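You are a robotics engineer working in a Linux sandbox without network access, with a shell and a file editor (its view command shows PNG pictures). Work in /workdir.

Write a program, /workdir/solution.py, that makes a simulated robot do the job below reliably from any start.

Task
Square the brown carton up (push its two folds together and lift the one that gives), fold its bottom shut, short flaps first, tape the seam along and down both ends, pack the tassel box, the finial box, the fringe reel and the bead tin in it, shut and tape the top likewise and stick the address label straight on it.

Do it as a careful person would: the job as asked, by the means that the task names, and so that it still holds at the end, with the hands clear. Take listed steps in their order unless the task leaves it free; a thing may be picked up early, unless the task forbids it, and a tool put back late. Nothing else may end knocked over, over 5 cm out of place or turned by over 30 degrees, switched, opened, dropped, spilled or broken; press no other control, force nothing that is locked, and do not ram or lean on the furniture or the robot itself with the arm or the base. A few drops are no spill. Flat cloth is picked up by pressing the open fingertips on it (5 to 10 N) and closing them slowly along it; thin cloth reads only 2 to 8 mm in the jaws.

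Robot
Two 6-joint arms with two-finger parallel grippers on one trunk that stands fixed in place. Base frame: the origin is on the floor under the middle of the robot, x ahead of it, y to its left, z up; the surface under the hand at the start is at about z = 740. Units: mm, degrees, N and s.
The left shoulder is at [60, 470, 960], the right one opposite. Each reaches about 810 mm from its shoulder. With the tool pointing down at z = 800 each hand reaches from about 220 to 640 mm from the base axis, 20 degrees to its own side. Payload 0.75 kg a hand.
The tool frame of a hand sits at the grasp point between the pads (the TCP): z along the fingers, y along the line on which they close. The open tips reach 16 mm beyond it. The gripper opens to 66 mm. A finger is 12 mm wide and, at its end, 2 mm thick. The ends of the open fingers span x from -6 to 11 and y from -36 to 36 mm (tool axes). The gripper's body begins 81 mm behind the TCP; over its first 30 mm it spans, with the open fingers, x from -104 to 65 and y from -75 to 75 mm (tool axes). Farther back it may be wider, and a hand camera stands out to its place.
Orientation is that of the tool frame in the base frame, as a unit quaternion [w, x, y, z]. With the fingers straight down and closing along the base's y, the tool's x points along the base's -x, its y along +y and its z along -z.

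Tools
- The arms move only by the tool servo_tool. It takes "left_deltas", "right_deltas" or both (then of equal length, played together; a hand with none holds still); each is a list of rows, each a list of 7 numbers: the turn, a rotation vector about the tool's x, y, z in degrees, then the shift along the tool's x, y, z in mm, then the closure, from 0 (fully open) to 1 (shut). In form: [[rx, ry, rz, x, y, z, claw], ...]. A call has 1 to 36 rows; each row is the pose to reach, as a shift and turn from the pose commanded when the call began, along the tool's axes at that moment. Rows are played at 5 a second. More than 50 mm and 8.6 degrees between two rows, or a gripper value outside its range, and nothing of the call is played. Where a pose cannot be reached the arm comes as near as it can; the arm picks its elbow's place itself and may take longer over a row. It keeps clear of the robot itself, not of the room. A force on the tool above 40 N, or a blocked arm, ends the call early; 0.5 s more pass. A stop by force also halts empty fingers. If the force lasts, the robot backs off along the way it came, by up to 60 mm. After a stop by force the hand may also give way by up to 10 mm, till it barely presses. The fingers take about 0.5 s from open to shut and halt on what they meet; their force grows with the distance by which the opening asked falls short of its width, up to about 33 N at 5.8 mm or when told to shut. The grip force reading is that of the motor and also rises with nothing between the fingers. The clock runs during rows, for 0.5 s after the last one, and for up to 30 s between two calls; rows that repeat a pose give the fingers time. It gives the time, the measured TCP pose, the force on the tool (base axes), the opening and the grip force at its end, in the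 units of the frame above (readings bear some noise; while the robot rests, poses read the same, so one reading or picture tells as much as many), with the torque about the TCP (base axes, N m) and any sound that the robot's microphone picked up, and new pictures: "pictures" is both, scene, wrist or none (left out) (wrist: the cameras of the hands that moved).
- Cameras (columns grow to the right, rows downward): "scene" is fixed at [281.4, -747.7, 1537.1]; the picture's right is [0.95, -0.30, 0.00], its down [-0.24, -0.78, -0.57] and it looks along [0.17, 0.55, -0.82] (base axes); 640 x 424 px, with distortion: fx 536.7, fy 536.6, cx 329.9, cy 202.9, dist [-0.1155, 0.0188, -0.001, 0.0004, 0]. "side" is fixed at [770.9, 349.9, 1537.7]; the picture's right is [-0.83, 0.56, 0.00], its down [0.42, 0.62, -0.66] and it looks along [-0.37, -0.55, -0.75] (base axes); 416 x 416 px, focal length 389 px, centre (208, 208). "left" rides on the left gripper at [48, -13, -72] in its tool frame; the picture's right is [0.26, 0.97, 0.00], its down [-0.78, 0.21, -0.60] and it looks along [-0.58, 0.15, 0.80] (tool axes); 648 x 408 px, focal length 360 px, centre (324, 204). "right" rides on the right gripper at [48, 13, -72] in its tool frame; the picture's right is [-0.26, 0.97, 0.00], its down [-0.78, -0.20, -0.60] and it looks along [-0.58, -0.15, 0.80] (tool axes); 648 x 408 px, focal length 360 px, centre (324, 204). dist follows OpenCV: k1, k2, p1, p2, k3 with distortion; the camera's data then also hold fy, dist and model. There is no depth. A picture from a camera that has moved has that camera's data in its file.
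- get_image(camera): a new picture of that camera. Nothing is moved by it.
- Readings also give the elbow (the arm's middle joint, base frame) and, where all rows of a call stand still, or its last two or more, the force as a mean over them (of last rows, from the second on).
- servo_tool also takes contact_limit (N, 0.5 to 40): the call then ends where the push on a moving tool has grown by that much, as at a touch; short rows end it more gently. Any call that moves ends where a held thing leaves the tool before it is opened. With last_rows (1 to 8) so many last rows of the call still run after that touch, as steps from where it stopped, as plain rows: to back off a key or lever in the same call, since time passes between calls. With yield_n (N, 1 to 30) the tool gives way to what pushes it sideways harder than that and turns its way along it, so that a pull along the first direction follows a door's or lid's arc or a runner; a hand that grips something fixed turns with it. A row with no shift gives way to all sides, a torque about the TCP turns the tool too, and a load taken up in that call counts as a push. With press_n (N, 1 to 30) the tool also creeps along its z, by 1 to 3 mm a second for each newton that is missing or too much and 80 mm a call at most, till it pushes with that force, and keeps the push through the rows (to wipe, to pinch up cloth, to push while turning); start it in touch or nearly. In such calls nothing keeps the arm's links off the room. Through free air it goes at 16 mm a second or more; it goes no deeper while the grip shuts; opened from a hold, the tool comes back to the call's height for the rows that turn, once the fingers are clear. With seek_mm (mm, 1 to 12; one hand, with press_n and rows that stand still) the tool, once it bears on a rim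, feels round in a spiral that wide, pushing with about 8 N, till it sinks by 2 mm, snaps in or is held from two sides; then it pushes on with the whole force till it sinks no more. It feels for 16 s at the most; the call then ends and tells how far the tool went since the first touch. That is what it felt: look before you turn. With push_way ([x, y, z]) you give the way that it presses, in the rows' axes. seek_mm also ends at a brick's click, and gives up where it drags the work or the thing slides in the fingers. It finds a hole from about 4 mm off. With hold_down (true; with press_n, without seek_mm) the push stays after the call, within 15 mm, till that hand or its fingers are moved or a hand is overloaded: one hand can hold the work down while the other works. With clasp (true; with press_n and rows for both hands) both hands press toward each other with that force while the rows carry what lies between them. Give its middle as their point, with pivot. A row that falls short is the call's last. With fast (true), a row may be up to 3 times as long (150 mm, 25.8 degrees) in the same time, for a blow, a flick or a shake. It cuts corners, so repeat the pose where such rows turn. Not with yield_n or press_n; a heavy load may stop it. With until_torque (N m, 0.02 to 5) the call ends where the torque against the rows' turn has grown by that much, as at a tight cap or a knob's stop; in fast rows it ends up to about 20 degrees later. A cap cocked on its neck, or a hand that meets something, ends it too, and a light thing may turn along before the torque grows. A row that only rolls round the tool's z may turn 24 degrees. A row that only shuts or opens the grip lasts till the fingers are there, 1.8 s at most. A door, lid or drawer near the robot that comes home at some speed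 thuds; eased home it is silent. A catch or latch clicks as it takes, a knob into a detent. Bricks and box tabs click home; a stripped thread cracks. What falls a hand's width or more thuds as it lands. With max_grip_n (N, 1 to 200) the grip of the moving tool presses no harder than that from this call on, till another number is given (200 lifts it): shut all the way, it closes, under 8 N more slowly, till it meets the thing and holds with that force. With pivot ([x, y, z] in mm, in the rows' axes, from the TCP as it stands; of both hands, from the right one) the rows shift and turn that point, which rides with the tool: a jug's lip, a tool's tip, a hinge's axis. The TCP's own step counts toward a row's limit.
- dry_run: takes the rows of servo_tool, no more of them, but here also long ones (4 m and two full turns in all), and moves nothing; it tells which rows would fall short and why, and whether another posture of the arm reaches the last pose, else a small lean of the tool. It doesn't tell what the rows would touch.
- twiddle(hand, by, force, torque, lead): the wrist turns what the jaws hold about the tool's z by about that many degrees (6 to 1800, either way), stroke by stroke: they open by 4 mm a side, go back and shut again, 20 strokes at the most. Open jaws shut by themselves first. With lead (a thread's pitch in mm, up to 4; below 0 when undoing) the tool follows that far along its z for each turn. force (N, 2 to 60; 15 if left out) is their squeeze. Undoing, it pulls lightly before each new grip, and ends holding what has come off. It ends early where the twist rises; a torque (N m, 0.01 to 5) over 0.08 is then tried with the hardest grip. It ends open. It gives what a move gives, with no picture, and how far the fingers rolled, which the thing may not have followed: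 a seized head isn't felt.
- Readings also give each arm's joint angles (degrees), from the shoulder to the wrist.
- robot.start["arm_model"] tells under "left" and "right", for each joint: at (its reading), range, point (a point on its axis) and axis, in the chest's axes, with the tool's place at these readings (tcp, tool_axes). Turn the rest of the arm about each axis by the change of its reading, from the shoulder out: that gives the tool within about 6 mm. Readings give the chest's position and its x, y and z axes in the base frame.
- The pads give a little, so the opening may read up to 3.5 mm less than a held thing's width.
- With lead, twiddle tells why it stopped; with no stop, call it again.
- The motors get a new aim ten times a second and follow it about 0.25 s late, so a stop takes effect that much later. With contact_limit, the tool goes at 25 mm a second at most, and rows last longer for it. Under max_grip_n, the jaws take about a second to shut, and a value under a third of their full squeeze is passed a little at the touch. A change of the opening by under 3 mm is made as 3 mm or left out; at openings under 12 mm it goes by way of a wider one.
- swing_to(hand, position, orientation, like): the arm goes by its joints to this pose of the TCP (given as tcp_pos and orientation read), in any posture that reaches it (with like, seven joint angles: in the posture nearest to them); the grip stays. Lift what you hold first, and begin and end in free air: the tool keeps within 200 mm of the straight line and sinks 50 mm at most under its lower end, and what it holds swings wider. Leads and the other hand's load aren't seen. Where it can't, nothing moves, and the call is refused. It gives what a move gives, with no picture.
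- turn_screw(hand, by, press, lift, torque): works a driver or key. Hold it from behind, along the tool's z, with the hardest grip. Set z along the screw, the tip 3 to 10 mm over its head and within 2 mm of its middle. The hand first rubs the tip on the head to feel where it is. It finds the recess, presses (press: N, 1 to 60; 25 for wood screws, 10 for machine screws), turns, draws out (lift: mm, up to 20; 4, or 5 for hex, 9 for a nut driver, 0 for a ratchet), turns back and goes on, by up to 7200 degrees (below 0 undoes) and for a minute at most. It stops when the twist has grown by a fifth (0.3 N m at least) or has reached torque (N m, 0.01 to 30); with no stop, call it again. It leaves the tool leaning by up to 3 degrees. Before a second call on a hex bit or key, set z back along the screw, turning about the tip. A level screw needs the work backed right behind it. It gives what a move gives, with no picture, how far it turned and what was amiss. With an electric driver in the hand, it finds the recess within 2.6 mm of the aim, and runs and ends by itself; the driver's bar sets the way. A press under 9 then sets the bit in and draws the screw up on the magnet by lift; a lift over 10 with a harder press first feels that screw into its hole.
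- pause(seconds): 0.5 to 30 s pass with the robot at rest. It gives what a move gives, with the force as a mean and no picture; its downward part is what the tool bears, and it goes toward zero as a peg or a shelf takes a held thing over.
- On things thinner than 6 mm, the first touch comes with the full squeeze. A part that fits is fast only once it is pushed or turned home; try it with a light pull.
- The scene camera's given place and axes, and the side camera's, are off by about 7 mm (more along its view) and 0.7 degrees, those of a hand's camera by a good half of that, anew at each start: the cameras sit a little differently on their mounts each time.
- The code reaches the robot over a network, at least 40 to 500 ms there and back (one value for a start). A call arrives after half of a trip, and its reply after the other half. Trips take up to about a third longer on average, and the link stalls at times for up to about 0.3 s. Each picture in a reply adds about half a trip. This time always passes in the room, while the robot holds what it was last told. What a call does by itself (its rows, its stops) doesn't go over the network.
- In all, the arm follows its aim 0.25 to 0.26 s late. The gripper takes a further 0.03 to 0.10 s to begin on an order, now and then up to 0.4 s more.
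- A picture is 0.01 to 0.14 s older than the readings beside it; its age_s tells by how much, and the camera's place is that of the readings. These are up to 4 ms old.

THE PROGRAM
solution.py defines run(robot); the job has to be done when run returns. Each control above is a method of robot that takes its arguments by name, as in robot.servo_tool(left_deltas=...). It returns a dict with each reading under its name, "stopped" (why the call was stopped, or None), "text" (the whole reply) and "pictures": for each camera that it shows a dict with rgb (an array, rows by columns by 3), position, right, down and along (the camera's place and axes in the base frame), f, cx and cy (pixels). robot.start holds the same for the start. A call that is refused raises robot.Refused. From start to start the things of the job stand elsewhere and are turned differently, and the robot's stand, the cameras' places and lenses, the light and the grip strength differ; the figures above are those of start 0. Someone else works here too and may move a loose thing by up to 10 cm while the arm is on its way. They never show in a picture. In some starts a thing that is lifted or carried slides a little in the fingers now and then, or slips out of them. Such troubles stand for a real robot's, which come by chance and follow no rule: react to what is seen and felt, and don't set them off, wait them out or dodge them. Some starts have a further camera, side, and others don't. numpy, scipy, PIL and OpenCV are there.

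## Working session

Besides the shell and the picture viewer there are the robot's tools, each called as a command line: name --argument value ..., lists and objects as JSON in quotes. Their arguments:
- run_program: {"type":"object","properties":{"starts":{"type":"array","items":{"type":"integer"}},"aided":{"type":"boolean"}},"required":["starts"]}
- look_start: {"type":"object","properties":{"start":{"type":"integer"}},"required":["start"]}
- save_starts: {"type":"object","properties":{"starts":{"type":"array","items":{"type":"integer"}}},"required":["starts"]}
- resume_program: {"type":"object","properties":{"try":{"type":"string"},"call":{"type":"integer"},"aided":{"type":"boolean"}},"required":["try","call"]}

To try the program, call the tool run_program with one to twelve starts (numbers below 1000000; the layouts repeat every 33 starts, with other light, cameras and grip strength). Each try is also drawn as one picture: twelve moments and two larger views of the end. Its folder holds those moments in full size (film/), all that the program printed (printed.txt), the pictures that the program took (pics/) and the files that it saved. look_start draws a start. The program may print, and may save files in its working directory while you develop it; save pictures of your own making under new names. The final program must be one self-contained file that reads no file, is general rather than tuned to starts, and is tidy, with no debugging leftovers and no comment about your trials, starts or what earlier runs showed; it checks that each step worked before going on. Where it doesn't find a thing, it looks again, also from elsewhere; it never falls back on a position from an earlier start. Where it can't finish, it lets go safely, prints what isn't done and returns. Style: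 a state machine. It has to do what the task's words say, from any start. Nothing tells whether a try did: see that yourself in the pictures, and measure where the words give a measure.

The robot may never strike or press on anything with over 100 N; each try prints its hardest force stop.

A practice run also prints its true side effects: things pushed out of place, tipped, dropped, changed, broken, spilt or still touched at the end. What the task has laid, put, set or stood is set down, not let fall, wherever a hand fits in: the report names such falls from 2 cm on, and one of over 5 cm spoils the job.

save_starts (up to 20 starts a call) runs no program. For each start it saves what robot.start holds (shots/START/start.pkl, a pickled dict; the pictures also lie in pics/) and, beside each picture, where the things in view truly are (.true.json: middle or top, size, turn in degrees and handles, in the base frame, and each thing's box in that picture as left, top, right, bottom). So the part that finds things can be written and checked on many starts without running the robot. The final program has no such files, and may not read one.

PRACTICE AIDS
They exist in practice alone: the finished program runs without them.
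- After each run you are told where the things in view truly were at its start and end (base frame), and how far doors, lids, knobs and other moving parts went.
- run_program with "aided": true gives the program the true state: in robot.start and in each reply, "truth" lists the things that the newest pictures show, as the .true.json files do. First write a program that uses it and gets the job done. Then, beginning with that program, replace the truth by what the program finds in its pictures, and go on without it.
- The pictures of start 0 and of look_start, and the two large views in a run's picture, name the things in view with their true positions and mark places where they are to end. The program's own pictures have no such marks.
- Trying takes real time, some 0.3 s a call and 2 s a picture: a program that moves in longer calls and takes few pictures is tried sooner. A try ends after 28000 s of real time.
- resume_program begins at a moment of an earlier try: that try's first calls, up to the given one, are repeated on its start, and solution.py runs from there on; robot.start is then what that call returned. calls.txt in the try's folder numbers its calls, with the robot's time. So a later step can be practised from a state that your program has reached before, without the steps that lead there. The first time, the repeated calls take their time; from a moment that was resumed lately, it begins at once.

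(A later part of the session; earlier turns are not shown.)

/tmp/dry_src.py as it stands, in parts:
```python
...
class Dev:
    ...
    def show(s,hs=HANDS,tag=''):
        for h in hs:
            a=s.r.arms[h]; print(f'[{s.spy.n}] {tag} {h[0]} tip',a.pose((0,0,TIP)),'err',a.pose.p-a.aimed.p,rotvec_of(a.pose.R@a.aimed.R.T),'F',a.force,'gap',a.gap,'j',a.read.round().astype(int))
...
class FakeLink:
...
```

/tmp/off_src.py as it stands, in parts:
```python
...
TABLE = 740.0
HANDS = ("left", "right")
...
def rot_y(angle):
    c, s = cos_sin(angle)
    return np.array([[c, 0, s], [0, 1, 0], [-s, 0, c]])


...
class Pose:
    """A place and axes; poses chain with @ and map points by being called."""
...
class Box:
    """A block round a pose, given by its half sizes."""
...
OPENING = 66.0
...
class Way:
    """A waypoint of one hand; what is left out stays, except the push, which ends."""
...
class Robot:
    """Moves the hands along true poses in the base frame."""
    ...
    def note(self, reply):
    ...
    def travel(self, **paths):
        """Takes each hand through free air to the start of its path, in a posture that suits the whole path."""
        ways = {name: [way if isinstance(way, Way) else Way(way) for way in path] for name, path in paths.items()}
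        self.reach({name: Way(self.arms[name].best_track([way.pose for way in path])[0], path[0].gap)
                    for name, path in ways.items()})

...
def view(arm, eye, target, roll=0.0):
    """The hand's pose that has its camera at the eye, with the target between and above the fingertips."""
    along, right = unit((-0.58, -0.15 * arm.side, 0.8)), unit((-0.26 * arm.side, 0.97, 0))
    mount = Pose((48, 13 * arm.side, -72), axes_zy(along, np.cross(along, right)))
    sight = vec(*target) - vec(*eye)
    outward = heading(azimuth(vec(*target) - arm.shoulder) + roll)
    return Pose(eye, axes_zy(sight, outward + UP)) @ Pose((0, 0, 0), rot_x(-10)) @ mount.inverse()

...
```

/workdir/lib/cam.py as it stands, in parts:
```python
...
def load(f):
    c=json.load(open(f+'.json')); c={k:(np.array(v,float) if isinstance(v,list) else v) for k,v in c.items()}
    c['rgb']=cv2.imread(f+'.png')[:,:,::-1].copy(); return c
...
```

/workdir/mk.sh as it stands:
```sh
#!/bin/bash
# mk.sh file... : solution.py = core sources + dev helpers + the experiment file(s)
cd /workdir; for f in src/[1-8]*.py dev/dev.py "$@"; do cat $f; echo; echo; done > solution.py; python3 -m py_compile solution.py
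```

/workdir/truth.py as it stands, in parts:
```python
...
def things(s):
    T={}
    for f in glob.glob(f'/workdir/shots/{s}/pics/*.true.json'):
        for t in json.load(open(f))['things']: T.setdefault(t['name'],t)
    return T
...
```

```bash
cd /workdir; cat src/60_goods.py src/70_label.py dev/dev.py dev/g.py dev/off.py
```

```text
# ---------------------------------------------------------------- the goods

GENTLE_GRIP, FULL_GRIP = 12, 200
HOLD_DEPTH = 25.0  # how far the fingertips reach down a good's sides
HOLD_LEAN = 15.0
FLOOR = TABLE + 2 * CARD


def note_good(robot, name, place):
    size = vec(*GOODS[name])
    robot.things[name] = Box(place @ Pose((0, 0, size[2] / 2)), size / 2)


def good_way(name, place, above=0.0, gap=None, tilt=0.0):
    return Way(place @ tip_at((0, 0, GOODS[name][2] - HOLD_DEPTH + above), aim(0, HOLD_LEAN + tilt)), gap=gap)


def grip_turns(name):
    """The turns about the vertical in which the hand can take a good."""
    length, width, _ = GOODS[name]
    return range(0, 360, 180 if length > width else 15)


def best_grip(robot, name, place):
    """The good's place, turned so that the fingers are clear of its neighbours and the wrist has room."""
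    arm = robot.left

    def worth(turned):
        tracks = arm.postures([good_way(name, turned, above).pose for above in (0, 60)])
        track = max(tracks, key=lambda track: track[0][4])
        gap = min(robot.clearance(arm, track[0], robot.right.goal, leave_out=(name, "table")), 15)
        return min(arm.track_room(track), 15) + 2 * gap - abs(wrap(turned.yaw + 60)) / 30

    return max((place @ Pose((0, 0, 0), rot_z(angle)) for angle in grip_turns(name)), key=worth)


def pick(robot, name, place):
    """Takes a good with the left hand and lifts it a little; tells whether it is held."""
    arm = robot.left
    length, width, height = GOODS[name]
    place = best_grip(robot, name, place)
    robot.travel(left=[good_way(name, place, 50, OPENING), good_way(name, place)])
    robot.go(arm, good_way(name, place), speed=70)
    robot.move({"left": Way(gap=0)}, {"rows": 5}, max_grip_n=GENTLE_GRIP)
    robot.things.pop(name, None)
    robot.go(arm, good_way(name, place, 60), speed=100)
    arm.carried = np.array([(x, 0, TIP - HOLD_DEPTH + height / 2, width * 0.6) for x in (-length / 4, length / 4)])
    return abs(arm.gap - width) < 6


def let_go(robot, gap):
    robot.left.carried = np.zeros((0, 4))
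    robot.left.gap_goal = robot.left.gap
    robot.move({"left": Way(gap=gap)}, {"rows": 3}, max_grip_n=FULL_GRIP)


def put(robot, name, place):
    arm = robot.left
    place = best_grip(robot, name, place)
    robot.travel(left=[good_way(name, place, 50), good_way(name, place)])
    robot.move({"left": good_way(name, place, 10), "speed": 100}, {"left": good_way(name, place, -2), "speed": 30})
    let_go(robot, OPENING)
    robot.go(arm, good_way(name, place, 50), speed=100)
    note_good(robot, name, place)


def shove(robot, floor, side, start, end, gap, say):
    """Pushes a box to a long wall with the back of an opening finger; the hand's body keeps to the middle."""
    def way(across, height, gap):
        axes = rot_x(np.degrees(np.arctan2(across, 112))) @ aim(0, HOLD_LEAN)
        return Way(floor @ tip_at((0, side * across, height), rot_z(0) @ axes if side > 0 else rot_x(-2 * np.degrees(np.arctan2(across, 112))) @ axes), gap=gap)

    robot.go(robot.left, way(0, 50, None), way(start, 50, 0), speed=60); say('over')
    robot.move({"left": way(start, 12, 0), "speed": 70}); say('down')
    robot.move({"left": way((start + end) / 2, 12, gap / 2), "rows": 5}); say('half')
    robot.move({"left": way(end, 12, gap), "rows": 5}, {"rows": 1}); say('pushed')
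    robot.move({"left": way(0, 50, 40), "speed": 70})


def stow(robot, name, carton, say):
    """Sets the good that is held into the carton.

    The boxes go along the long walls and the round goods on one another between them,
    which leaves the short flaps room to be bent down inside.
    """
    arm = robot.left
    floor = Pose((*carton.p[:2], FLOOR), rot_z(carton.yaw + 180))
    length, width, _ = GOODS[name]
    side = {"tassel box": 1, "finial box": -1}.get(name, 0)
    level = {"fringe reel": -CARD, "bead tin": GOODS["fringe reel"][2] - CARD}.get(name, 0)
    place = floor @ Pose((0, 5 * side if side else -1.5, level))
    column = [good_way(name, place, above, tilt=above * 0.07) for above in np.linspace(215 - level, 12, 5)]
    robot.travel(left=column)
    robot.go(arm, *column[1:], speed=90); say('in')
    robot.go(arm, good_way(name, place, -2), speed=30); say('set')
    let_go(robot, arm.gap + 12); say('open')
    if side:
        shove(robot, floor, side, 5 - width / 2 - 10, WIDTH / 2 - width - 34, 52, say)
    robot.go(arm, *(Way(way.pose) for way in column[-2::-1]), speed=120); say('out')
# ---------------------------------------------------------------- the label
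# The label's frame: origin amid it, x along it from the end that stands out over the feeder, z up.

LABEL_HEIGHT = 815.0
LABEL_HOLD = 14.0  # how far the fingertips reach onto the free end
LABEL_PITCH = 12.0
LABEL_SPOT = Pose((8, -41, CARD / 2), rot_z(180))  # in the seam's frame: on the far long flap, along the seam


def label_grip(robot, label, spot):
    """The left hand's pose in the label's frame: one finger over its free end and one under it."""
    def worth(grip):
        path = [label, label @ Pose((-55, 0, 8)), label @ Pose((-80, 0, 110)), spot.shifted(90 * UP)]
        track = arm.best_track([place @ grip for place in path])
        free = min(robot.clearance(arm, q, leave_out=("table", "feeder")) for q in track)
        return min(arm.track_room(track), free, 15) - abs(azimuth(grip.R[:, 2])) / 20

    arm = robot.left
    return max((tip_at((LABEL_HOLD - LABEL[0] / 2, 0, 0), rot_y(LABEL_PITCH) @ aim(skew, 90, roll))
                for skew, roll in product(range(-50, 31, 10), (90, -90))), key=worth)


def take_label(robot, label, grip):
    def way(back, up, gap=None):
        return Way(label @ Pose((-back, 0, up)) @ grip, gap)

    arm = robot.left
    robot.travel(left=[way(35, 0, 26), way(0, 0), way(80, 110)])
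    robot.go(arm, way(0, 0), speed=40)
    robot.set_gap(arm, 0, rows=4)
    robot.go(arm, way(55, 8), way(75, 35), speed=40)
    robot.go(arm, way(80, 110), speed=90)


def rub_way(spot, along, height, push=0.0):
    return Way(spot @ tip_at((along, 0, height + 3), aim(180, 30)), gap=40, push=-push * UP)


def stick_label(robot, spot, grip, say):
    """Lays the label down; the right hand pins its far end while the left one slips out, then rubs it on."""
    def way(back, up, gap=None):
        return Way(spot @ Pose((-back, 0, up)) @ grip, gap)

    left, right = robot.left, robot.right
    robot.travel(right=[rub_way(spot, 90, 90), rub_way(spot, -50, 0)])
    robot.go(left, way(0, 90), speed=100)
    robot.go(left, way(-2, 50), way(0, 22), speed=40); say('laid')
    robot.go(right, rub_way(spot, 42, 25), speed=100)
    robot.move({"right": rub_way(spot, 42, 0)}, {"right": rub_way(spot, 42, 0, 7), "rows": 3}, speed=30); say('pinned')
    robot.move({"left": way(0, 28, 14), "rows": 3}); say('opened')
    robot.go(left, way(30, 28), way(60, 45), speed=30); say('out')
    robot.go(left, way(110, 110), speed=100)
    robot.go(right, rub_way(spot, -50, 0, 7), speed=40); say('rubbed')
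    robot.go(right, rub_way(spot, -50, 0), rub_way(spot, -40, 70), speed=80); say('off')
# ---------------------------------------------------------------- dev helpers
import pickle, os, json
np.set_printoptions(precision=1,suppress=True,linewidth=200)
class Spy:
    "counts calls, keeps truth"
    def __init__(s,r): s.r=r; s.start=r.start; s.Refused=r.Refused; s.n=0; s.truth={}; s.fresh=set(); s.see(r.start); s.log=[]
    def see(s,r):
        if r.get('pictures'): s.fresh|={t['name'] for t in r.get('truth',[])}
        for t in r.get('truth',[]): s.truth[t['name']]=t
    def __getattr__(s,k):
        def f(**kw):
            s.n+=1; r=getattr(s.r,k)(**kw); s.see(r); s.last=r
            ex=[l for l in r['text'].split('\n') if not l.startswith(('time','left_','right_','chest','right joints','left joints','stops so far','taken'))]
            if ex: print('   !',s.n,k,[e[:170] for e in ex])
            return r
        return f
class Dev:
    def __init__(s,robot,state=None,cal=None):
        s.spy=Spy(robot); s.mem={}
        if state:
            import glob
            st=pickle.load(open(glob.glob(f'/workdir/runs/{state[0]:03d}_*/st{state[1]}.pkl')[0],'rb')); s.spy.n=state[1]; s.spy.truth={**st['truth'],**s.spy.truth}; s.mem=st['mem']
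            s.r=Robot.__new__(Robot); s.r.link=s.spy; s.r.heard=[]; s.r.things={'table':Box(Pose((500,0,640)),(2000,2000,100)),'platform':Box(Pose((0,0,783)),(215,700,50)),**unpack(st.get('things',{}))}; s.r.arms={h:Arm(h) for h in HANDS}; s.r.left,s.r.right=s.r.arms['left'],s.r.arms['right']
            for h in HANDS: s.r.arms[h].__dict__.update(unpack(st['arms'][h]))
            s.mem=unpack(s.mem)
        else:
            s.r=Robot(s.spy)
            if cal is not None:
                C=json.load(open('/workdir/dev/cal.json'))[str(cal)]
                for h in HANDS: s.r.arms[h].errors=vec(*C[h])
            for a in s.r.arms.values(): s.r.swing(a,a.read)
    @property
    def T(s): return s.spy.truth
    def save(s,tag=''):
        pickle.dump({'arms':{h:pack(a.__dict__) for h,a in s.r.arms.items()},'truth':s.spy.truth,'mem':pack(s.mem),'things':pack(s.r.things)},open(f'st{s.spy.n}.pkl','wb')); print('== checkpoint',s.spy.n,tag)
    def show(s,hs=HANDS,tag=''):
        for h in hs:
            a=s.r.arms[h]; print(f'[{s.spy.n}] {tag} {h[0]} tip',a.pose((0,0,TIP)),'err',a.pose.p-a.aimed.p,rotvec_of(a.pose.R@a.aimed.R.T),'F',a.force,'gap',a.gap,'j',a.read.round().astype(int))
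    def pic(s,*cams,tag=None):
        out=[]
        for c in cams:
            p=s.spy.get_image(camera=c)['pictures'][c]; out.append(p)
            cv2.imwrite(f'd{s.spy.n:04d}_{c}_{tag or ""}.jpg',p['rgb'][:,:,::-1],[1,95])
        if tag is not None: s.carton(tag)
        return out
    def carton(s,tag=''):
        T=s.T; fr=s.spy.fresh; c=T.get('brown carton',{}); i=T.get('brown carton inside',{})
        o=' '.join(''.join(w[0] for w in n[13:].replace(' flap','').split())+f"={t['now']:.0f}" for n,t in sorted(T.items()) if 'now' in t and n in fr and n.startswith('brown'))
        print(f'[{s.spy.n}] {tag} F',*((c.get('centre'),c.get('yaw'),c.get('tilt')) if 'brown carton' in fr else '?'),'in',i.get('top'),i.get('yaw'),o); s.spy.fresh=set()
def pack(x):
    if isinstance(x,dict): return {k:pack(v) for k,v in x.items()}
    if isinstance(x,(list,tuple)): return type(x)(pack(v) for v in x)
    if type(x).__module__==Pose.__module__ and hasattr(x,'__dict__') and not callable(getattr(x,'__func__',None)): return {'__cls':type(x).__name__,'d':pack(x.__dict__)}
    return x
def unpack(x):
    if isinstance(x,dict):
        if '__cls' in x:
            o=globals()[x['__cls']].__new__(globals()[x['__cls']]); o.__dict__.update(unpack(x['d'])); return o
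        return {k:unpack(v) for k,v in x.items()}
    if isinstance(x,(list,tuple)): return type(x)(unpack(v) for v in x)
    return x
def gun(d):
    g=d.T['red tape gun']; return {k:g[k] for k in ('centre','yaw','tilt','handles')}
def gun_at(p,az,phi):
    u=heading(az); c,s=cos_sin(phi); R=np.column_stack([-(c*u+s*UP),-s*u+c*UP,np.cross(UP,u)]); return Pose(vec(*p)-R@ROLLER,R)
def frame(d):
    i=d.T['brown carton inside']; C=Pose(vec(*i['top'])*vec(1,1,0),rot_z(i['yaw']+90)); return Pose(C((45,0,0)),C.R)
def lying(C,theta):
    c,s=cos_sin(theta); return C@Pose((0,-85*c,TABLE+2+83*s),np.array([[0,0,1],[1,0,0],[0,1,0.]]))
def cl(K,s,beta=0,out=0,push=0,dy=0,dz=0,flip=1,gap=66):
    c,sn=cos_sin(beta); ax=axes_zy((-s*c,0,sn),(0,flip,0))
    return Way(K@tip_at((s*(123.5+6*abs(sn)+out),dy,dz),ax),gap=gap,push=-s*push*K.R[:,0])
def two(K,**k): return {'left':cl(K,1,**k),'right':cl(K,-1,**k)}
def fold_tip(S,az,a,r=55,lean=35,roll=0,off=0,side=0,gap=None,push=0):
    "S: frame at the middle of the opening (z=long hinge level), x along seam; az: inward direction of the flap in S"
    n=heading(az); short=az%180==0; h=-n*(120 if short else 85)+(-4*UP if short else 0); c,s=cos_sin(a); o=-c*n+s*UP
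    return Way(S@tip_at(h+r*(s*n+c*UP)+(3.5+off)*o+side*np.cross(UP,n),aim(az,lean,roll)),gap=gap,push=-push*S.R@o)
def long_tip(S,sg,a,x,axes,r=55,off=0,shift=0,gap=None,push=0):
    "long flap on the side sg*y of S; axes in S; shift: TCP ahead of the touching tip"
    n=vec(0,-sg,0); c,s=cos_sin(a); o=-c*n+s*UP
    return Way(S@tip_at(vec(x,0,0)-85*n+r*(s*n+c*UP)+(3.5+off)*o+shift*n,axes),gap=gap,push=-push*S.R@o)
def up(w,z): return Way(w.pose.shifted(z*UP),gap=w.gap)
def felt(a):
    "force that the tip exerts, from the joints' deflection"
    ax,pts,tool=a.chain(a.goal); J=np.cross(ax,tool((0,0,TIP))-pts)/1000; w=1/DRAG
    return a.push+np.linalg.lstsq((J*GIVE[:,None])*w[:,None],(a.goal-a.read)*w,rcond=None)[0]
def frc(d,tag=''): print(f'[{d.spy.n}] {tag}',*[f'{h[0]} err {a.pose((0,0,TIP))-a.aimed((0,0,TIP))} felt {felt(a)}' for h,a in d.r.arms.items()])
def gun_true(d):
    g=d.T['red tape gun']; return vec(*g['centre']),vec(*g['handles'][0])
def gun_report(d,tag,cams=('scene',)):
    if hasattr(d,"dry"): return
    R=d.r.right; d.pic(*cams,tag=tag); G=R.pose@d.mem['grip'].inverse(); A=R.aimed@d.mem['grip'].inverse(); S=d.mem['S']; c,h=gun_true(d)
    print('     roller',S.inverse()(G(ROLLER)),'aim',S.inverse()(A(ROLLER)),'slip',G.inverse()(c),G.inverse()(h)-vec(-94,-17,0),'F',R.force,'gap',R.gap,[ (n,t.get('centre'),t.get('size')) for n,t in d.T.items() if 'tape' in n and 'gun' not in n])
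def gun_report(d,tag,cams=('side',)):
    if hasattr(d,"dry"): return
    R=d.r.right; d.pic(*cams,tag=None); G=R.pose@d.mem['grip'].inverse(); A=R.aimed@d.mem['grip'].inverse(); S=d.mem['S']; c,h=gun_true(d)
    v=G.inverse()(h)-G.inverse()(c); a=azimuth(-v)-azimuth((94,17)); b=np.degrees(np.arcsin(v[2]/95.5)); T=G@Pose(G.inverse()(c),rot_z(a)@rot_y(b)); T_=d.T; i=T_['brown carton inside']
    print(f'[{d.spy.n}]',tag,'roller true',S.inverse()(T(ROLLER)),'hand',S.inverse()(G(ROLLER)),'aim',S.inverse()(A(ROLLER)),'pry %.0f %.0f'%(a,b),'F',S.R.T@R.force,'gap',R.gap,'in',i['top'],i['yaw'],[round(T_['brown carton '+n+' flap']['now']) for n in ('front bottom','back bottom')],[n for n in T_ if 'tape' in n and 'gun' not in n])
def setK(d,K,**fl): d.mem.update(K=K,th=90,held=0,fl=fl)
def up_(C,az,z=876): return Pose((*C,z),rot_z(az)@rot_x(180))
def trueK(d,K):
    if hasattr(d,'dry'): return K
    i=d.T['brown carton inside']; return up_(i['top'][:2],i['yaw']+180)
def look_at(arm,target,towards,lean,dist):
    "tool pose whose camera looks at target from dist, view direction aim(towards,lean)"
    s=arm.side; along=unit((-.58,-.15*s,.8)); right=unit((-.26*s,.97,0)); cam=Pose((48,13*s,-72),np.column_stack([right,np.cross(along,right),along]))
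    A=aim(towards,lean); view=Pose(vec(*target)-dist*A[:,2],A@rot_z(90)@rot_x(-18))
    return view@cam.inverse()
P_=lambda x,y,z,az,ro:Pose((x,y,z),rot_z(az)@rot_x(ro))
def true_good(d,n):
    t=d.T[n]; return Pose((*t['centre'][:2],TABLE),rot_z(t['yaw']))
def true_up(d,K):
    if hasattr(d,'dry'): return K
    i=d.T['brown carton inside']; y=K.yaw+wrap(i['yaw']-K.yaw,180); return Pose((*i['top'][:2],K.p[2]),rot_z(y-K.yaw)@K.R)
def goods(d): print('   ',[(n[:4],d.T[n]['centre'],d.T[n]['yaw'],d.T[n]['tilt']) for n in GOODS])
# offline: loads the sources
import glob,pickle,json,sys,time
_src=''.join(open(f).read()+'\n' for f in sorted(glob.glob('/workdir/src/[1-8]*.py')))
open('/tmp/off_src.py','w').write(_src); exec(compile(_src,'/tmp/off_src.py','exec'))
np.set_printoptions(precision=1,suppress=True,linewidth=220)
def overlay(shot,sightings,scale=1):
    im=np.ascontiguousarray((shot.rgb[:,:,::-1]*255).astype(np.uint8)); im[~shot.free]//=2
    im=cv2.resize(im,None,fx=scale,fy=scale,interpolation=cv2.INTER_CUBIC)
    for s in sightings:
        if s.shot is not shot or not len(s.found): continue
        P=shot.project(s.points(np.vstack(s.thing.parts())))
        for p,q,m in zip(P,s.found,s.misses()):
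            a,b=[tuple(np.round(((x+.5)*scale-.5)*4).astype(int).tolist()) for x in(p,q)]
            cv2.line(im,a,b,(0,0,255),1,shift=2); cv2.circle(im,a,4,(0,255,0) if abs(m)<2 else (0,0,255),-1,shift=2)
    return im
def sheet(ims,cols,out='/workdir/v/a.png',scale=1):
    ims=[cv2.resize(i,None,fx=scale,fy=scale,interpolation=cv2.INTER_AREA) for i in ims]
    while len(ims)%cols: ims.append(ims[0]*0)
    cv2.imwrite(out,np.vstack([np.hstack(ims[i:i+cols]) for i in range(0,len(ims),cols)]))
NOBALLS=(np.zeros((0,3)),np.zeros(0))
```

```bash
cd /workdir; cat dry.py; cat dev/col.py | head -60; cat truth.py; cat /tmp/v1.py; cat mont.py; cat shots/3/pics/000_scene.true.json | head -c 3500
```

```text
# dry.py files... : runs the experiment offline with the clearance model
import sys,glob,os
src=''.join(open(f).read()+'\n' for f in sorted(glob.glob('/workdir/src/[1-8]*.py'))+['/workdir/dev/dev.py','/workdir/dev/col.py']+[a for a in sys.argv[1:] if a.endswith('.py')])
open('/tmp/dry_src.py','w').write(src); exec(compile(src,'/tmp/dry_src.py','exec'))
_init=Dev.__init__
def init(s,*a,**k):
    global D
    _init(s,*a,**k); offline(s); D=s
Dev.__init__=init
try: run(FakeLink())
except Trouble as e: print('TROUBLE',e)
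idx=[int(a) for a in sys.argv[1:] if not a.endswith('.py')]
if idx: draw([D.frames[i] for i in idx])
# ---------------------------------------------------------------- offline clearance model
def _box(lo,hi,step=10):
    ax=[np.linspace(a,b,max(2,int(np.ceil((b-a)/step))+1)) for a,b in zip(lo,hi)]
    g=np.stack(np.meshgrid(*ax,indexing='ij'),-1); m=np.zeros(g.shape[:3],bool); m[[0,-1]]=1; m[:,[0,-1]]=1; m[:,:,[0,-1]]=1
    return g[m]
_BODY={'rail':_box((-22,-75,-111),(22,75,-81)),'d405':_box((-104,-24,-135),(-25,24,-81)),'cam':_box((22,-35,-105),(65,35,-62)),'motor':_box((-25,-30,-200),(30,30,-111))}
def hand_points(gap):
    P=dict(_BODY); f=[]
    for z in np.linspace(16,-81,14):
        t=(16-z)/97
        for s in (1,-1):
            for x in np.linspace(-6-14*t,6+14*t,3):
                for y in (gap/2,gap/2+2+20*t): f.append((x,s*y,z))
    f=np.array(f); P['tip']=f[f[:,2]>10]; P['finger']=f[f[:,2]<=10]
    return P
def arm_points(arm,q):
    ax,pts,tool=arm.chain(q+arm.errors[:6]); out=[]
    for a,b in ((pts[1],pts[2]),(pts[2],pts[3])):
        d=unit(b-a); R=axes_zy(d,ax[1])
        for t in np.linspace(0,1,16):
            for an in range(0,360,45): out.append(a+t*(b-a)+30*R@heading(an)+arm.errors[6:9])
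    return np.array(out)
def carton_plates(K,theta=90,fl=None):
    "K: origin walls' centre, ex->left wall, ey->back, ez->top; fl: flap angles inward"
    fl=fl or {}; c,s=cos_sin(theta); w=vec(-c,s,0)*173.5; e=vec(243.5,0,0); out={}
    for n,mid,along,L in (('f',-w/2,vec(1,0,0),240),('r',-e/2,-unit(w),170),('b',w/2,vec(-1,0,0),240),('l',e/2,unit(w),170)):
        inn=np.cross(UP,along); R=np.column_stack([along,inn,UP])
        out[n+'w']=(K@Pose(mid,R),vec(L/2,1.75,50.5))
        for t,sg in (('t',1),('b',-1)):
            a=fl.get(n+t,0); Rf=R@rot_x(-sg*a)
            out[n+t]=(K@Pose(mid+sg*(51 if L>200 else 47)*UP+sg*42.5*Rf[:,2],Rf),vec(L/2-3,1.75,42.5))
    return out
def box_dist(P,pose,half):
    d=np.abs(pose.inverse()(P))-half
    return np.linalg.norm(np.maximum(d,0),axis=1)+np.minimum(d.max(1),0)
class FakeLink:
    class Refused(Exception): pass
    start={}
    def __getattr__(s,k): return lambda **kw:{'stopped':None,'text':'','pictures':{kw.get('camera'):{'rgb':np.zeros((4,4,3),np.uint8)}}}
def offline(d,limit=12):
    "turns a Dev into a dry one; d.obst() gives {name:(pose,half)}"
    r=d.r; d.dry=True; d.frames=[]; d.extra={}
    def obst():
        o={'table':(Pose((500,0,640)),vec(2000,2000,100)),'platform':(Pose((0,0,783)),vec(215,700,50))}; o.update(d.extra)
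        if d.mem.get('K') is not None and not d.mem.get('held'): o.update(carton_plates(d.mem['K'],d.mem.get('th',90),d.mem.get('fl')))
        return o
    def move(*legs,speed=200.,spin=37.,may_stop=False,**kw):
        arms,rows=r.plan(legs,speed,spin); worst={}; O=obst(); room={}; assert spin<=39 and speed<=220
        for i,row in enumerate(rows):
            for a in arms: a.goal,a.gap_goal,a.push=row[a.name]; a.read=a.goal; a.gap=a.gap_goal; room[a.name[0]]=min(room.get(a.name[0],99),round(a.room(a.goal))); room[a.name[0]+'5']=min(room.get(a.name[0]+'5',99),round(abs(a.goal[4])))
            cl={}
            for a in r.arms.values():
                T=a.aimed; cl[a.name]={k:T(v) for k,v in hand_points(a.gap_goal).items()}; cl[a.name]['arm']=arm_points(a,a.goal)
                for k,v in getattr(a,'carry',{}).items(): cl[a.name][k]=T(v)
                for k,P in cl[a.name].items():
                    for n,(p,h) in O.items():
                        if a in arms:
                            x=box_dist(P,p,h).min(); key=f'{a.name[0]}.{k}/{n}'
                            if x<(limit if k not in('tip','finger') else 2) and x<worst.get(key,(99,))[0]: worst[key]=(round(x),i)
            from scipy.spatial import cKDTree
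import json,glob,pickle,sys
def things(s):
    T={}
    for f in glob.glob(f'/workdir/shots/{s}/pics/*.true.json'):
        for t in json.load(open(f))['things']: T.setdefault(t['name'],t)
    return T
if __name__=='__main__':
    for s in range(33):
        T=things(s)
        if not T: continue
        st=pickle.load(open(f'shots/{s}/start.pkl','rb'))
        print(s,list(st['pictures']),st['chest position'],st['chest axes'][0],st['left_tcp_pos'],st['right_tcp_pos'])
        for n,t in T.items():
            if 'flap' in n or 'wall' in n: continue
            print('   ',n,t.get('centre',t.get('top')),t.get('size'),t.get('yaw'),t.get('tilt'),t.get('foot_top_z'),t.get('handles',''))
exec(open('/workdir/dev/off.py').read())
sys.path.insert(0,'/workdir'); from truth import things
for s in range(23):
    st=pickle.load(open(f'/workdir/shots/{s}/start.pkl','rb')); T=things(s); out=[]
    for h in HANDS:
        a=Arm(h); a.read=np.delete(vec(*st[h+'_joint angles']),2); sh=Shot(a,st['pictures'][h],NOBALLS)
        for n,tn in ([('label','address label')]+[(g,g) for g in GOODS] if h=='left' else [('carton','brown carton'),('tape gun','red tape gun')]):
            sc,t=find([sh],n); e=np.linalg.norm(t.values[:2]-T[tn]['centre'][:2]) if tn in T else -1
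            out.append(f'{n[:4]} {sc:.2f} {e:4.0f}')
    print(s,' | '.join(out))
import sys
from PIL import Image, ImageDraw
def mont(out,files,cols=2,scale=1.0):
    ims=[Image.open(f).convert('RGB') for f in files]
    ims=[i.resize((int(i.width*scale),int(i.height*scale)),Image.LANCZOS) for i in ims]
    w=max(i.width for i in ims);h=max(i.height for i in ims)
    rows=(len(ims)+cols-1)//cols
    W=Image.new('RGB',(w*cols,h*rows))
    d=ImageDraw.Draw(W)
    for k,i in enumerate(ims):
        W.paste(i,((k%cols)*w,(k//cols)*h)); d.text(((k%cols)*w+3,(k//cols)*h+3),'/'.join(files[k].split('/')[-3:]).replace('/pics','').replace('.png',''),fill=(255,255,0))
    W.save(out)
if __name__=='__main__':
    mont(sys.argv[1],sys.argv[4:],int(sys.argv[2]),float(sys.argv[3]))
{"time_s": 0.0, "things": [{"name": "brown carton", "centre": [386.0, -198.0, 742.0], "size": [240.0, 101.0, 4.0], "yaw": -74.0, "tilt": 0, "foot_top_z": [740.0, 743.0]}, {"name": "tassel box", "centre": [387.0, 140.0, 755.0], "size": [90.0, 48.0, 30.0], "yaw": 95.0, "tilt": 0, "foot_top_z": [740.0, 770.0], "box": [289, 122, 321, 154]}, {"name": "brown carton inside", "top": [343.0, -211.0, 828.0], "size": [228.0, 158.0], "yaw": -74.0}, {"name": "finial box", "centre": [305.0, 8.0, 757.0], "size": [75.0, 45.0, 35.0], "yaw": -101.0, "tilt": 0, "foot_top_z": [740.0, 775.0], "box": [290, 164, 315, 197]}, {"name": "fringe reel", "centre": [281.0, 139.0, 759.0], "size": [54.0, 54.0, 38.0], "yaw": 21.0, "tilt": 0, "foot_top_z": [740.0, 778.0], "box": [262, 140, 282, 163]}, {"name": "bead tin", "centre": [426.0, 30.0, 757.0], "size": [54.0, 54.0, 34.0], "yaw": 106.0, "tilt": 0, "foot_top_z": [740.0, 774.0], "box": [326, 146, 343, 168]}, {"name": "address label", "centre": [524.0, 100.0, 815.0], "size": [76.0, 114.0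, 0.0], "yaw": -82.0, "tilt": 0, "foot_top_z": [814.0, 816.0], "box": [330, 99, 366, 126]}, {"name": "brown carton left bottom flap", "centre": [290.0, -190.0, 749.0], "handles": [[264.0, -226.0, 750.0]], "moves": "turns", "axis": [0.28, -0.96, 0.03], "pivot": [331.0, -178.0, 749.0], "now": 0.0, "shut_open": [90.0, 0.0], "box": [340, 234, 370, 269]}, {"name": "brown carton front bottom flap", "centre": [296.0, -225.0, 742.0], "handles": [[252.0, -197.0, 742.0]], "moves": "turns", "axis": [-0.28, 0.96, 0.0], "pivot": [337.0, -212.0, 742.0], "now": 0.0, "shut_open": [90.0, 0.0], "box": [340, 249, 370, 289]}, {"name": "brown carton left wall", "centre": [376.0, -164.0, 749.0], "moves": "turns", "axis": [-0.96, -0.28, 0.0], "pivot": [400.0, -246.0, 750.0], "now": 2.0, "shut_open": [90.0, 0.0], "box": [347, 194, 395, 246]}, {"name": "brown carton back bottom flap", "centre": [344.0, -388.0, 752.0], "handles": [[321.0, -435.0, 752.0]], "moves": "turns", "axis": [0.28, -0.96, 0.0], "pivot": [385.0, -375.0, 752.0], "now": 0.0, "shut_open": [90.0, 0.0], "box": [348, 249, 447, 333]}, {"name": "brown carton back wall", "centre": [434.0, -361.0, 752.0], "moves": "turns", "axis": [-0.96, -0.28, 0.0], "pivot": [467.0, -476.0, 750.0], "now": 178.0, "shut_open": [90.0, 0.0], "box": [369, 223, 472, 309]}, {"name": "brown carton left top flap", "centre": [462.0, -139.0, 749.0], "handles": [[496.0, -129.0, 749.0]], "moves": "turns", "axis": [-0.28, 0.96, -0.03], "pivot": [421.0, -151.0, 749.0], "now": 0.0, "shut_open": [90.0, 0.0], "box": [353, 171, 415, 223]}, {"name": "brown carton front top flap", "centre": [476.0, -172.0, 742.0], "handles": [[509.0, -162.0, 742.0]], "moves": "turns", "axis": [0.28, -0.96, 0.0], "pivot": [435.0, -184.0, 742.0], "now": 0.0, "shut_open": [90.0, 0.0], "box":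 [369, 171, 415, 223]}, {"name": "brown carton back top flap", "centre": [524.0, -335.0, 752.0], "handles": [[557.0, -325.0, 752.0]], "moves": "turns", "axis": [-0.28, 0.96, 0.0], "pivot": [482.0, -347.0, 752.0], "now": 0.0, "shut_open": [90.0, 0.0], "box": [396, 204, 491, 278]}, {"name": "label feeder", "centre": [550.0, 103.0, 777.0], "size": [120.0, 118.0, 75.0], "yaw": -82.0, "tilt": 0, "foot_top_z": [740.0, 815.0], "box": [334, 91, 372, 128]}]}
```

View /workdir/start0/pics/000_scene.png

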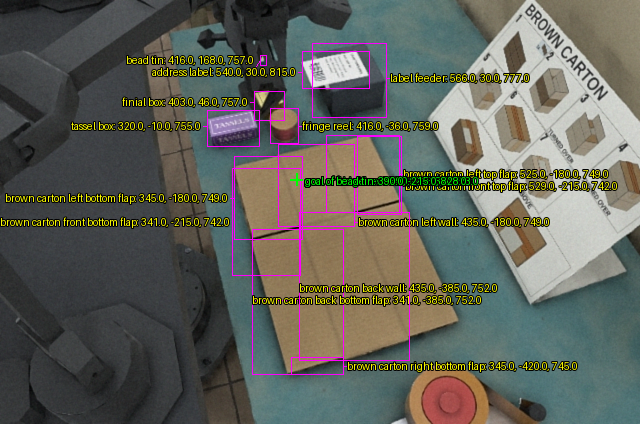

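```bash
cd /workdir; python3 - <<'E'
from truth import things
for s in range(23):
    T=things(s)
    names=[n for n in T if 'carton' not in n]
    if s==0: print(names)
    l=[ (n,T[n].get('centre'),T[n].get('size'),T[n].get('yaw'),T[n].get('tilt')) for n in T if 'leaf' in n or 'sheet' in n or 'instr' in n or 'guide' in n]
    c=T['brown carton']; 
    print(s,c['centre'][:2],c['yaw'],'lab',T['address label']['centre'][:2],T['address label']['yaw'],[T[g]['centre'][:2] for g in ('tassel box','finial box','fringe reel','bead tin') if g in T],l)
E
sed -n 60,100p dev/col.py
```

```text
['tassel box', 'finial box', 'fringe reel', 'bead tin', 'address label', 'label feeder']
0 [435.0, -215.0] -90.0 lab [540.0, 30.0] -90.0 [[320.0, -10.0], [403.0, 46.0], [416.0, -36.0], [416.0, 168.0]] []
1 [485.0, -115.0] -90.0 lab [531.0, 193.0] -78.0 [[329.0, 63.0], [423.0, 146.0], [537.0, 74.0], [382.0, 258.0]] []
            from scipy.spatial import cKDTree
            for k,P in cl['left'].items():
                tr=cKDTree(P)
                for k2,Q in cl['right'].items():
                    x=tr.query(Q,distance_upper_bound=30)[0].min()
                    if x<worst.get(f'l.{k}/r.{k2}',(20,))[0]: worst[f'l.{k}/r.{k2}']=(round(x),i)
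        d.spy.n+=(len(rows)+35)//36
        print(f'~{d.spy.n} rows {len(rows)} room {room}',' '.join(f'{k}:{v[0]}@{v[1]}' for k,v in sorted(worst.items(),key=lambda kv:kv[1])[:9]))
        d.frames.append(({a.name:(a,a.goal,a.gap_goal) for a in r.arms.values()},O))
        return {'stopped':None}
    def swing(a,q): move({a.name:Way(q)})
    r.move=move; r.swing=swing
    d.pic=lambda *a,**k:None; d.save=lambda *a,**k:None; d.show=lambda hs=HANDS,tag='':print('   j',*[r.arms[h].goal.round().astype(int) for h in hs])
def draw(frames,out='/workdir/v/a.png',centre=(400,-50,900),scale=0.62):
    views=[np.array([[0,-1,0],[-1,0,0.]]),np.array([[0,-1,0],[0,0,-1.]]),np.array([[1,0,0],[0,0,-1.]])]; cols=[]
    for arms,O in frames:
        col=[]
        for V in views:
            im=np.full((330,400,3),255,np.uint8); pr=lambda P:((np.asarray(P)-centre)@V.T*scale+(200,165)).round().astype(int)
            for n,(p,h) in O.items():
                C=pr(p(np.array([[i,j,k] for i in(-1,1) for j in(-1,1) for k in(-1,1)])*h))
                for i in range(8):
                    for b in(1,2,4):
                        if not i&b: cv2.line(im,tuple(map(int,C[i])),tuple(map(int,C[i|b])),(30,110,170) if len(n)==2 else (150,150,150),1)
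            for h,(a,q,gap) in arms.items():
                T=a.true_pose(q); c=(200,0,0) if h=='left' else (0,0,200)
                for P in [T(v) for v in [*hand_points(gap).values(),*getattr(a,'carry',{}).values()]]+[arm_points(a,q)]:
                    for u,v in pr(P):
                        if 0<=u<400 and 0<=v<330: im[v,u]=c
            cv2.rectangle(im,(0,0),(399,329),(0,0,0)); col.append(im)
        cols.append(np.hstack(col))
    cv2.imwrite(out,np.vstack(cols))
def gun_points():
    a=np.radians(np.arange(0,360,15)); ring=lambda x,y,r,zs:np.array([(x+r*np.cos(t),y+r*np.sin(t),z) for t in a for z in zs])
    return {'roll':ring(32,7.5,55,(-29,0,25)),'roller':ring(141.5,-50.5,12,(-25,0,25)),'handle':_box((-153,-30,-15),(-30,-4,15)),'plate':_box((0,-55,-29),(135,-22,-26))}Traceback (most recent call last):
  File "<stdin>", line 7, in <module>
KeyError: 'brown carton'
```

```bash
cd /workdir; python3 - <<'E'
from truth import things
import collections
N=collections.Counter()
for s in range(23):
    T=things(s); N.update(T.keys())
    c=T.get('brown carton',{'centre':[0,0],'yaw':0}); 
    print(s,c['centre'][:2],c['yaw'],'lab',T['address label']['centre'][:2],T['address label']['yaw'],[T[g]['centre'][:2] for g in ('tassel box','finial box','fringe reel','bead tin') if g in T])
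print(N)
E
python3 mont.py v/a.png 6 0.5 $(for s in $(seq 0 22); do echo shots/$s/pics/000_scene.png; done)
```

```text
0 [435.0, -215.0] -90.0 lab [540.0, 30.0] -90.0 [[320.0, -10.0], [403.0, 46.0], [416.0, -36.0], [416.0, 168.0]]
1 [485.0, -115.0] -90.0 lab [531.0, 193.0] -78.0 [[329.0, 63.0], [423.0, 146.0], [537.0, 74.0], [382.0, 258.0]]
2 [0, 0] 0 lab [510.0, 83.0] -111.0 [[284.0, 7.0], [383.0, 15.0], [376.0, 284.0], [343.0, 122.0]]
3 [386.0, -198.0] -74.0 lab [524.0, 100.0] -82.0 [[387.0, 140.0], [305.0, 8.0], [281.0, 139.0], [426.0, 30.0]]
4 [484.0, -269.0] -79.0 lab [515.0, 11.0] -87.0 [[321.0, -124.0], [307.0, 62.0], [505.0, 170.0], [411.0, 60.0]]
5 [485.0, -165.0] -90.0 lab [590.0, 80.0] -90.0 [[337.0, 8.0], [376.0, 153.0], [458.0, 59.0], [528.0, 212.0]]
6 [409.0, -126.0] -73.0 lab [617.0, 153.0] -56.0 [[350.0, 70.0], [370.0, 190.0], [504.0, 56.0], [479.0, 147.0]]
7 [461.0, -154.0] -98.0 lab [546.0, 135.0] -65.0 [[345.0, 42.0], [318.0, 248.0], [439.0, 51.0], [434.0, 249.0]]
8 [0, 0] 0 lab [590.0, 80.0] -90.0 [[447.0, 123.0], [339.0, 137.0], [474.0, 19.0], [457.0, 229.0]]
9 [554.0, -282.0] -81.0 lab [629.0, -56.0] -92.0 [[414.0, -39.0], [413.0, 156.0], [323.0, 133.0], [548.0, 14.0]]
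10 [485.0, -165.0] -90.0 lab [590.0, 80.0] -90.0 [[346.0, 2.0], [375.0, 125.0], [489.0, -3.0], [409.0, 202.0]]
11 [362.0, -247.0] -94.0 lab [574.0, 25.0] -71.0 [[318.0, 35.0], [367.0, 208.0], [466.0, -31.0], [419.0, 108.0]]
12 [435.0, -215.0] -90.0 lab [540.0, 30.0] -90.0 [[320.0, -10.0], [325.0, 75.0], [303.0, 159.0], [405.0, 177.0]]
13 [443.0, -169.0] -89.0 lab [576.0, 50.0] -71.0 [[393.0, 243.0], [361.0, 32.0], [445.0, 4.0], [447.0, 101.0]]
14 [402.0, -228.0] -81.0 lab [541.0, 40.0] -122.0 [[303.0, -23.0], [299.0, 90.0], [419.0, -32.0], [392.0, 109.0]]
15 [0, 0] 0 lab [573.0, 32.0] -83.0 [[286.0, 13.0], [379.0, 65.0], [445.0, -21.0], [445.0, 197.0]]
16 [361.0, -197.0] -76.0 lab [559.0, 98.0] -79.0 [[317.0, 7.0], [318.0, 140.0], [426.0, 39.0], [419.0, 237.0]]
17 [425.0, -108.0] -88.0 lab [579.0, 127.0] -79.0 [[306.0, 80.0], [469.0, 182.0], [482.0, 82.0], [311.0, 283.0]]
18 [435.0, -115.0] -90.0 lab [540.0, 130.0] -90.0 [[305.0, 103.0], [437.0, 223.0], [431.0, 52.0], [343.0, 252.0]]
19 [414.0, -144.0] -70.0 lab [568.0, 132.0] -107.0 [[308.0, 151.0], [297.0, 273.0], [405.0, 111.0], [456.0, 207.0]]
20 [394.0, -109.0] -94.0 lab [522.0, 163.0] -76.0 [[310.0, 131.0], [355.0, 305.0], [401.0, 105.0], [222.0, 140.0]]
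21 [438.0, -93.0] -85.0 lab [598.0, 219.0] -76.0 [[400.0, 104.0], [382.0, 303.0], [528.0, 102.0], [487.0, 220.0]]
22 [488.0, -203.0] -90.0 lab [552.0, 68.0] -64.0 [[344.0, 185.0], [306.0, -26.0], [427.0, 154.0], [440.0, -11.0]]
Counter({'tassel box': 23, 'brown carton inside': 23, 'finial box': 23, 'fringe reel': 23, 'bead tin': 23, 'address label': 23, 'brown carton front bottom flap': 23, 'brown carton left wall': 23, 'brown carton back bottom flap': 23, 'brown carton back wall': 23, 'brown carton front top flap': 22, 'brown carton left bottom flap': 21, 'brown carton left top flap': 21, 'brown carton': 20, 'brown carton right bottom flap': 13, 'brown carton right wall': 13, 'brown carton back top flap': 13, 'label feeder': 9, 'brown carton right top flap': 3, 'leaflet': 1, 'red tape gun': 1})
```

View /workdir/v/a.png

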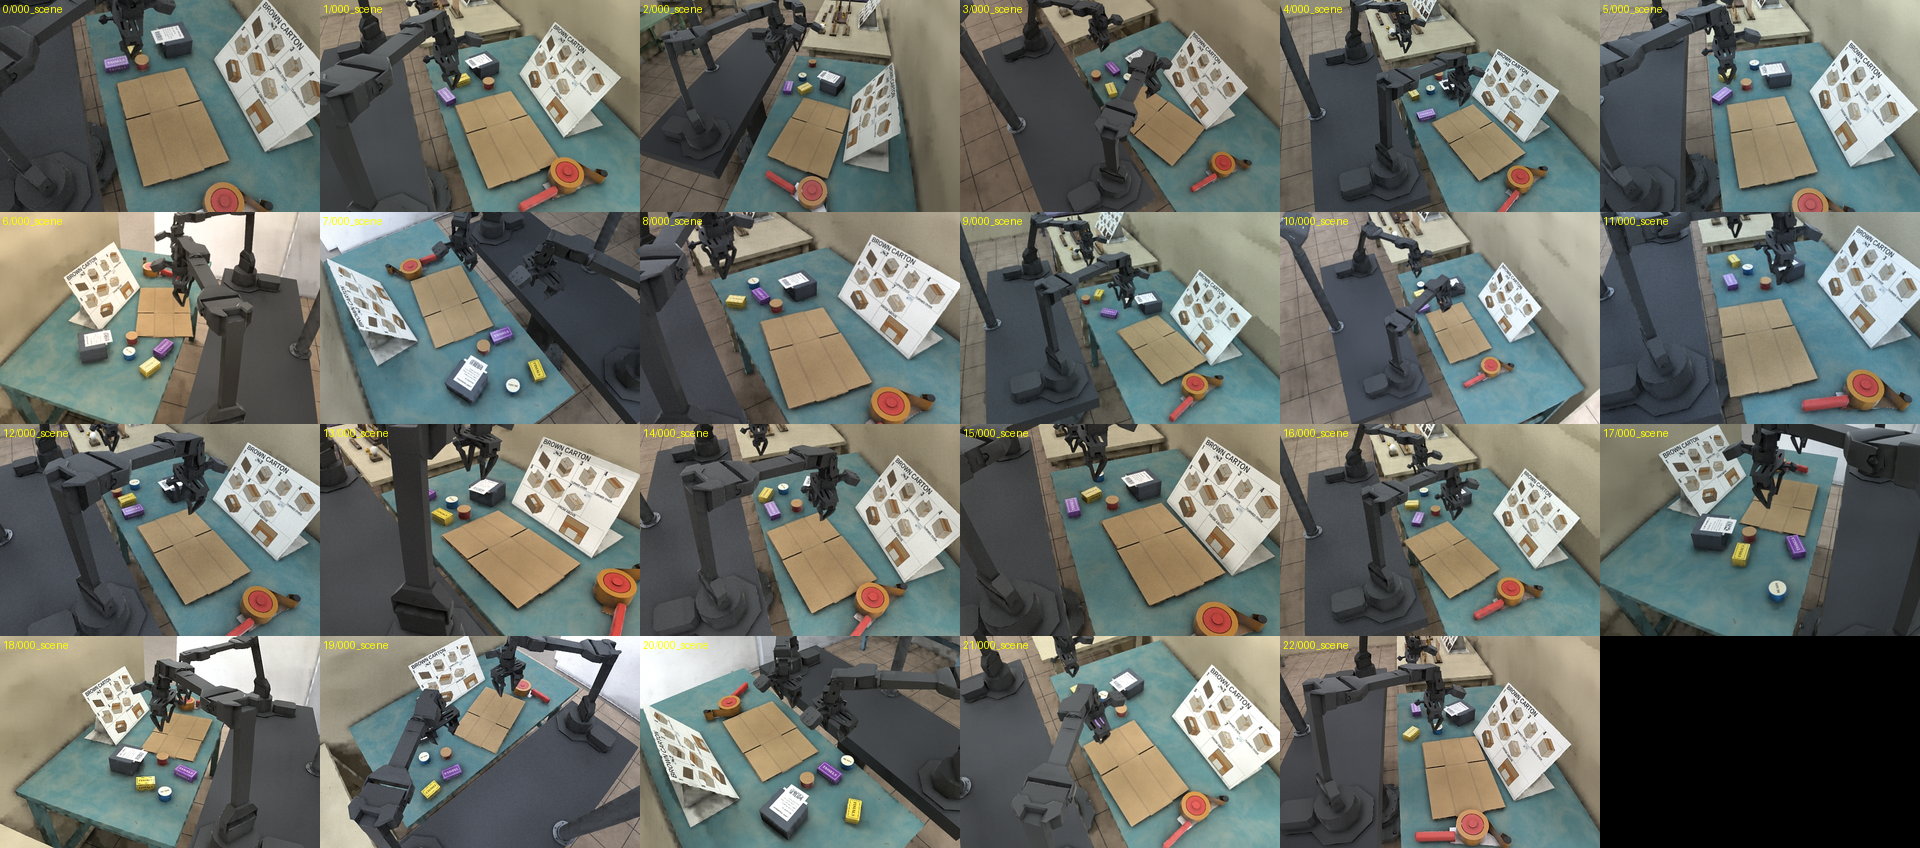

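```bash
cd /workdir; cat > dev/s1.py <<'E'
SURVEY = (
    (((280, 230, 1300), (390, 0), 120), ((450, -510, 1300), (430, -400), -120)),
    (((280, 240, 1260), (370, 180), 90), ((330, -250, 1300), (510, -170), -120)),
    (((400, 20, 1010), (490, -110), 90), ((500, -380, 1180), (390, -110), -120)),
    (((490, 160, 1020), (410, -10), 120), ((390, -370, 1040), (490, -310), -150)),
    (((350, 50, 1050), (450, 90), -120), ((270, -620, 1010), (400, -180), -120)),
    (((250, 320, 1000), (470, -100), -150), ((490, -200, 1010), (440, -120), 30)),
    (((440, 340, 990), (450, -120), 150), ((250, -140, 990), (450, -230), 60)),
)
def run(robot):
    d=Dev(robot); r=d.r; out=[]
    r.things['low']=Box(Pose((500,0,780)),(400,900,45))
    r.things['leaflet']=Box(Pose((610,-250,740),rot_y(28))@Pose((100,0,150)),(100,350,150))
    for views in SURVEY:
        r.travel(**{h:[Way(view(r.arms[h],eye,(*t,TABLE),roll),OPENING)] for h,(eye,t,roll) in zip(HANDS,views)})
        d.show()
        if hasattr(d,'dry'): continue
        for h in HANDS:
            p=d.spy.get_image(camera=h); r.note(p); o=r.arms[HANDS[h=='left']]
            out.append((h,r.arms[h].read,dict(p['pictures'][h]),o.read,p['time'] if 'time' in p else 0))
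    if not hasattr(d,'dry'):
        pickle.dump((out,d.T),open('survey.pkl','wb')); print(out[-1][-1],list(p))
E
cat > /tmp/dry2.py <<'E'
import sys,pickle
sys.argv=['x','dev/g.py','dev/s1.py']
src=open('/workdir/dry.py').read().replace('try: run(FakeLink())','FakeLink.start=pickle.load(open("/workdir/shots/%s/start.pkl","rb")); Robot.swing=lambda s,a,q:None\ntry: run(FakeLink())'%3)
exec(src)
E
python3 /tmp/dry2.py
```

```text
~1 rows 19 room {'l': 24, 'l5': 99, 'r': 12, 'r5': 86} 
   j [ 27  -3  72  40 102  56] [-23   9  56  40 114  97]
~2 rows 9 room {'l': 19, 'l5': 99, 'r': 15, 'r5': 95} 
   j [ 29  -3  75  26 107  56] [22 -5 71 28 95 75]
~3 rows 11 room {'l': 20, 'l5': 79, 'r': 21, 'r5': 96} 
   j [44 50 40 28 79 29] [ -5  22  71  58 105  73]
~4 rows 12 room {'l': 21, 'l5': 80, 'r': 27, 'r5': 41} 
   j [21 39 73 62 81 58] [ -1  -8 133  61  41  54]
~5 rows 21 room {'l': 31, 'l5': 10, 'r': 28, 'r5': 44} 
~6 rows 3 room {'l': 36, 'l5': 3} 
~7 rows 9 room {'l': 31, 'l5': 18, 'r': 28, 'r5': 98} 
   j [ 70  28  80 132 -74  81] [-38   4 114  27  98 -94]
~8 rows 27 room {'l': 33, 'l5': 10, 'r': 14, 'r5': 99} 
~9 rows 9 room {'l': 38, 'l5': 1} 
~10 rows 6 room {'l': 30, 'l5': 12, 'r': 14, 'r5': 99} 
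   j [ 56 -27 148 -51  21 -19] [ 37  53  32  -1 112 -65]
~11 rows 10 room {'l': 30, 'l5': 10, 'r': 16, 'r5': 96} 
~12 rows 3 room {'l': 39, 'l5': 3} 
~13 rows 11 room {'l': 34, 'l5': 15, 'r': 30, 'r5': 96} 
   j [  15    9  105 -141  -58   69] [ 65  29  83 -29  96  19]
```

```bash
cd /workdir; python3 - <<'E'
s=open('dev/s1.py').read().split('\n')
s[5],s[6]=s[6],s[5]
open('dev/s1.py','w').write('\n'.join(s))
E
python3 /tmp/dry2.py; ./mk.sh dev/g.py dev/s1.py
```

```text
~1 rows 19 room {'l': 24, 'l5': 99, 'r': 12, 'r5': 86} 
   j [ 27  -3  72  40 102  56] [-23   9  56  40 114  97]
~2 rows 9 room {'l': 19, 'l5': 99, 'r': 15, 'r5': 95} 
   j [ 29  -3  75  26 107  56] [22 -5 71 28 95 75]
~3 rows 11 room {'l': 20, 'l5': 79, 'r': 21, 'r5': 96} 
   j [44 50 40 28 79 29] [ -5  22  71  58 105  73]
~4 rows 12 room {'l': 21, 'l5': 80, 'r': 27, 'r5': 41} 
   j [21 39 73 62 81 58] [ -1  -8 133  61  41  54]
~5 rows 32 room {'l': 30, 'l5': 21, 'r': 14, 'r5': 43} 
   j [ 56 -27 148 -51  21 -19] [ 37  53  32  -1 112 -65]
~6 rows 17 room {'l': 34, 'l5': 24, 'r': 15, 'r5': 98} 
   j [ 70  28  80 -48  74 -99] [-38   4 114  27  98 -94]
~7 rows 18 room {'l': 43, 'l5': 58, 'r': 28, 'r5': 96} 
   j [  15    9  105   39   58 -111] [ 65  29  83 -29  96  19]
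```

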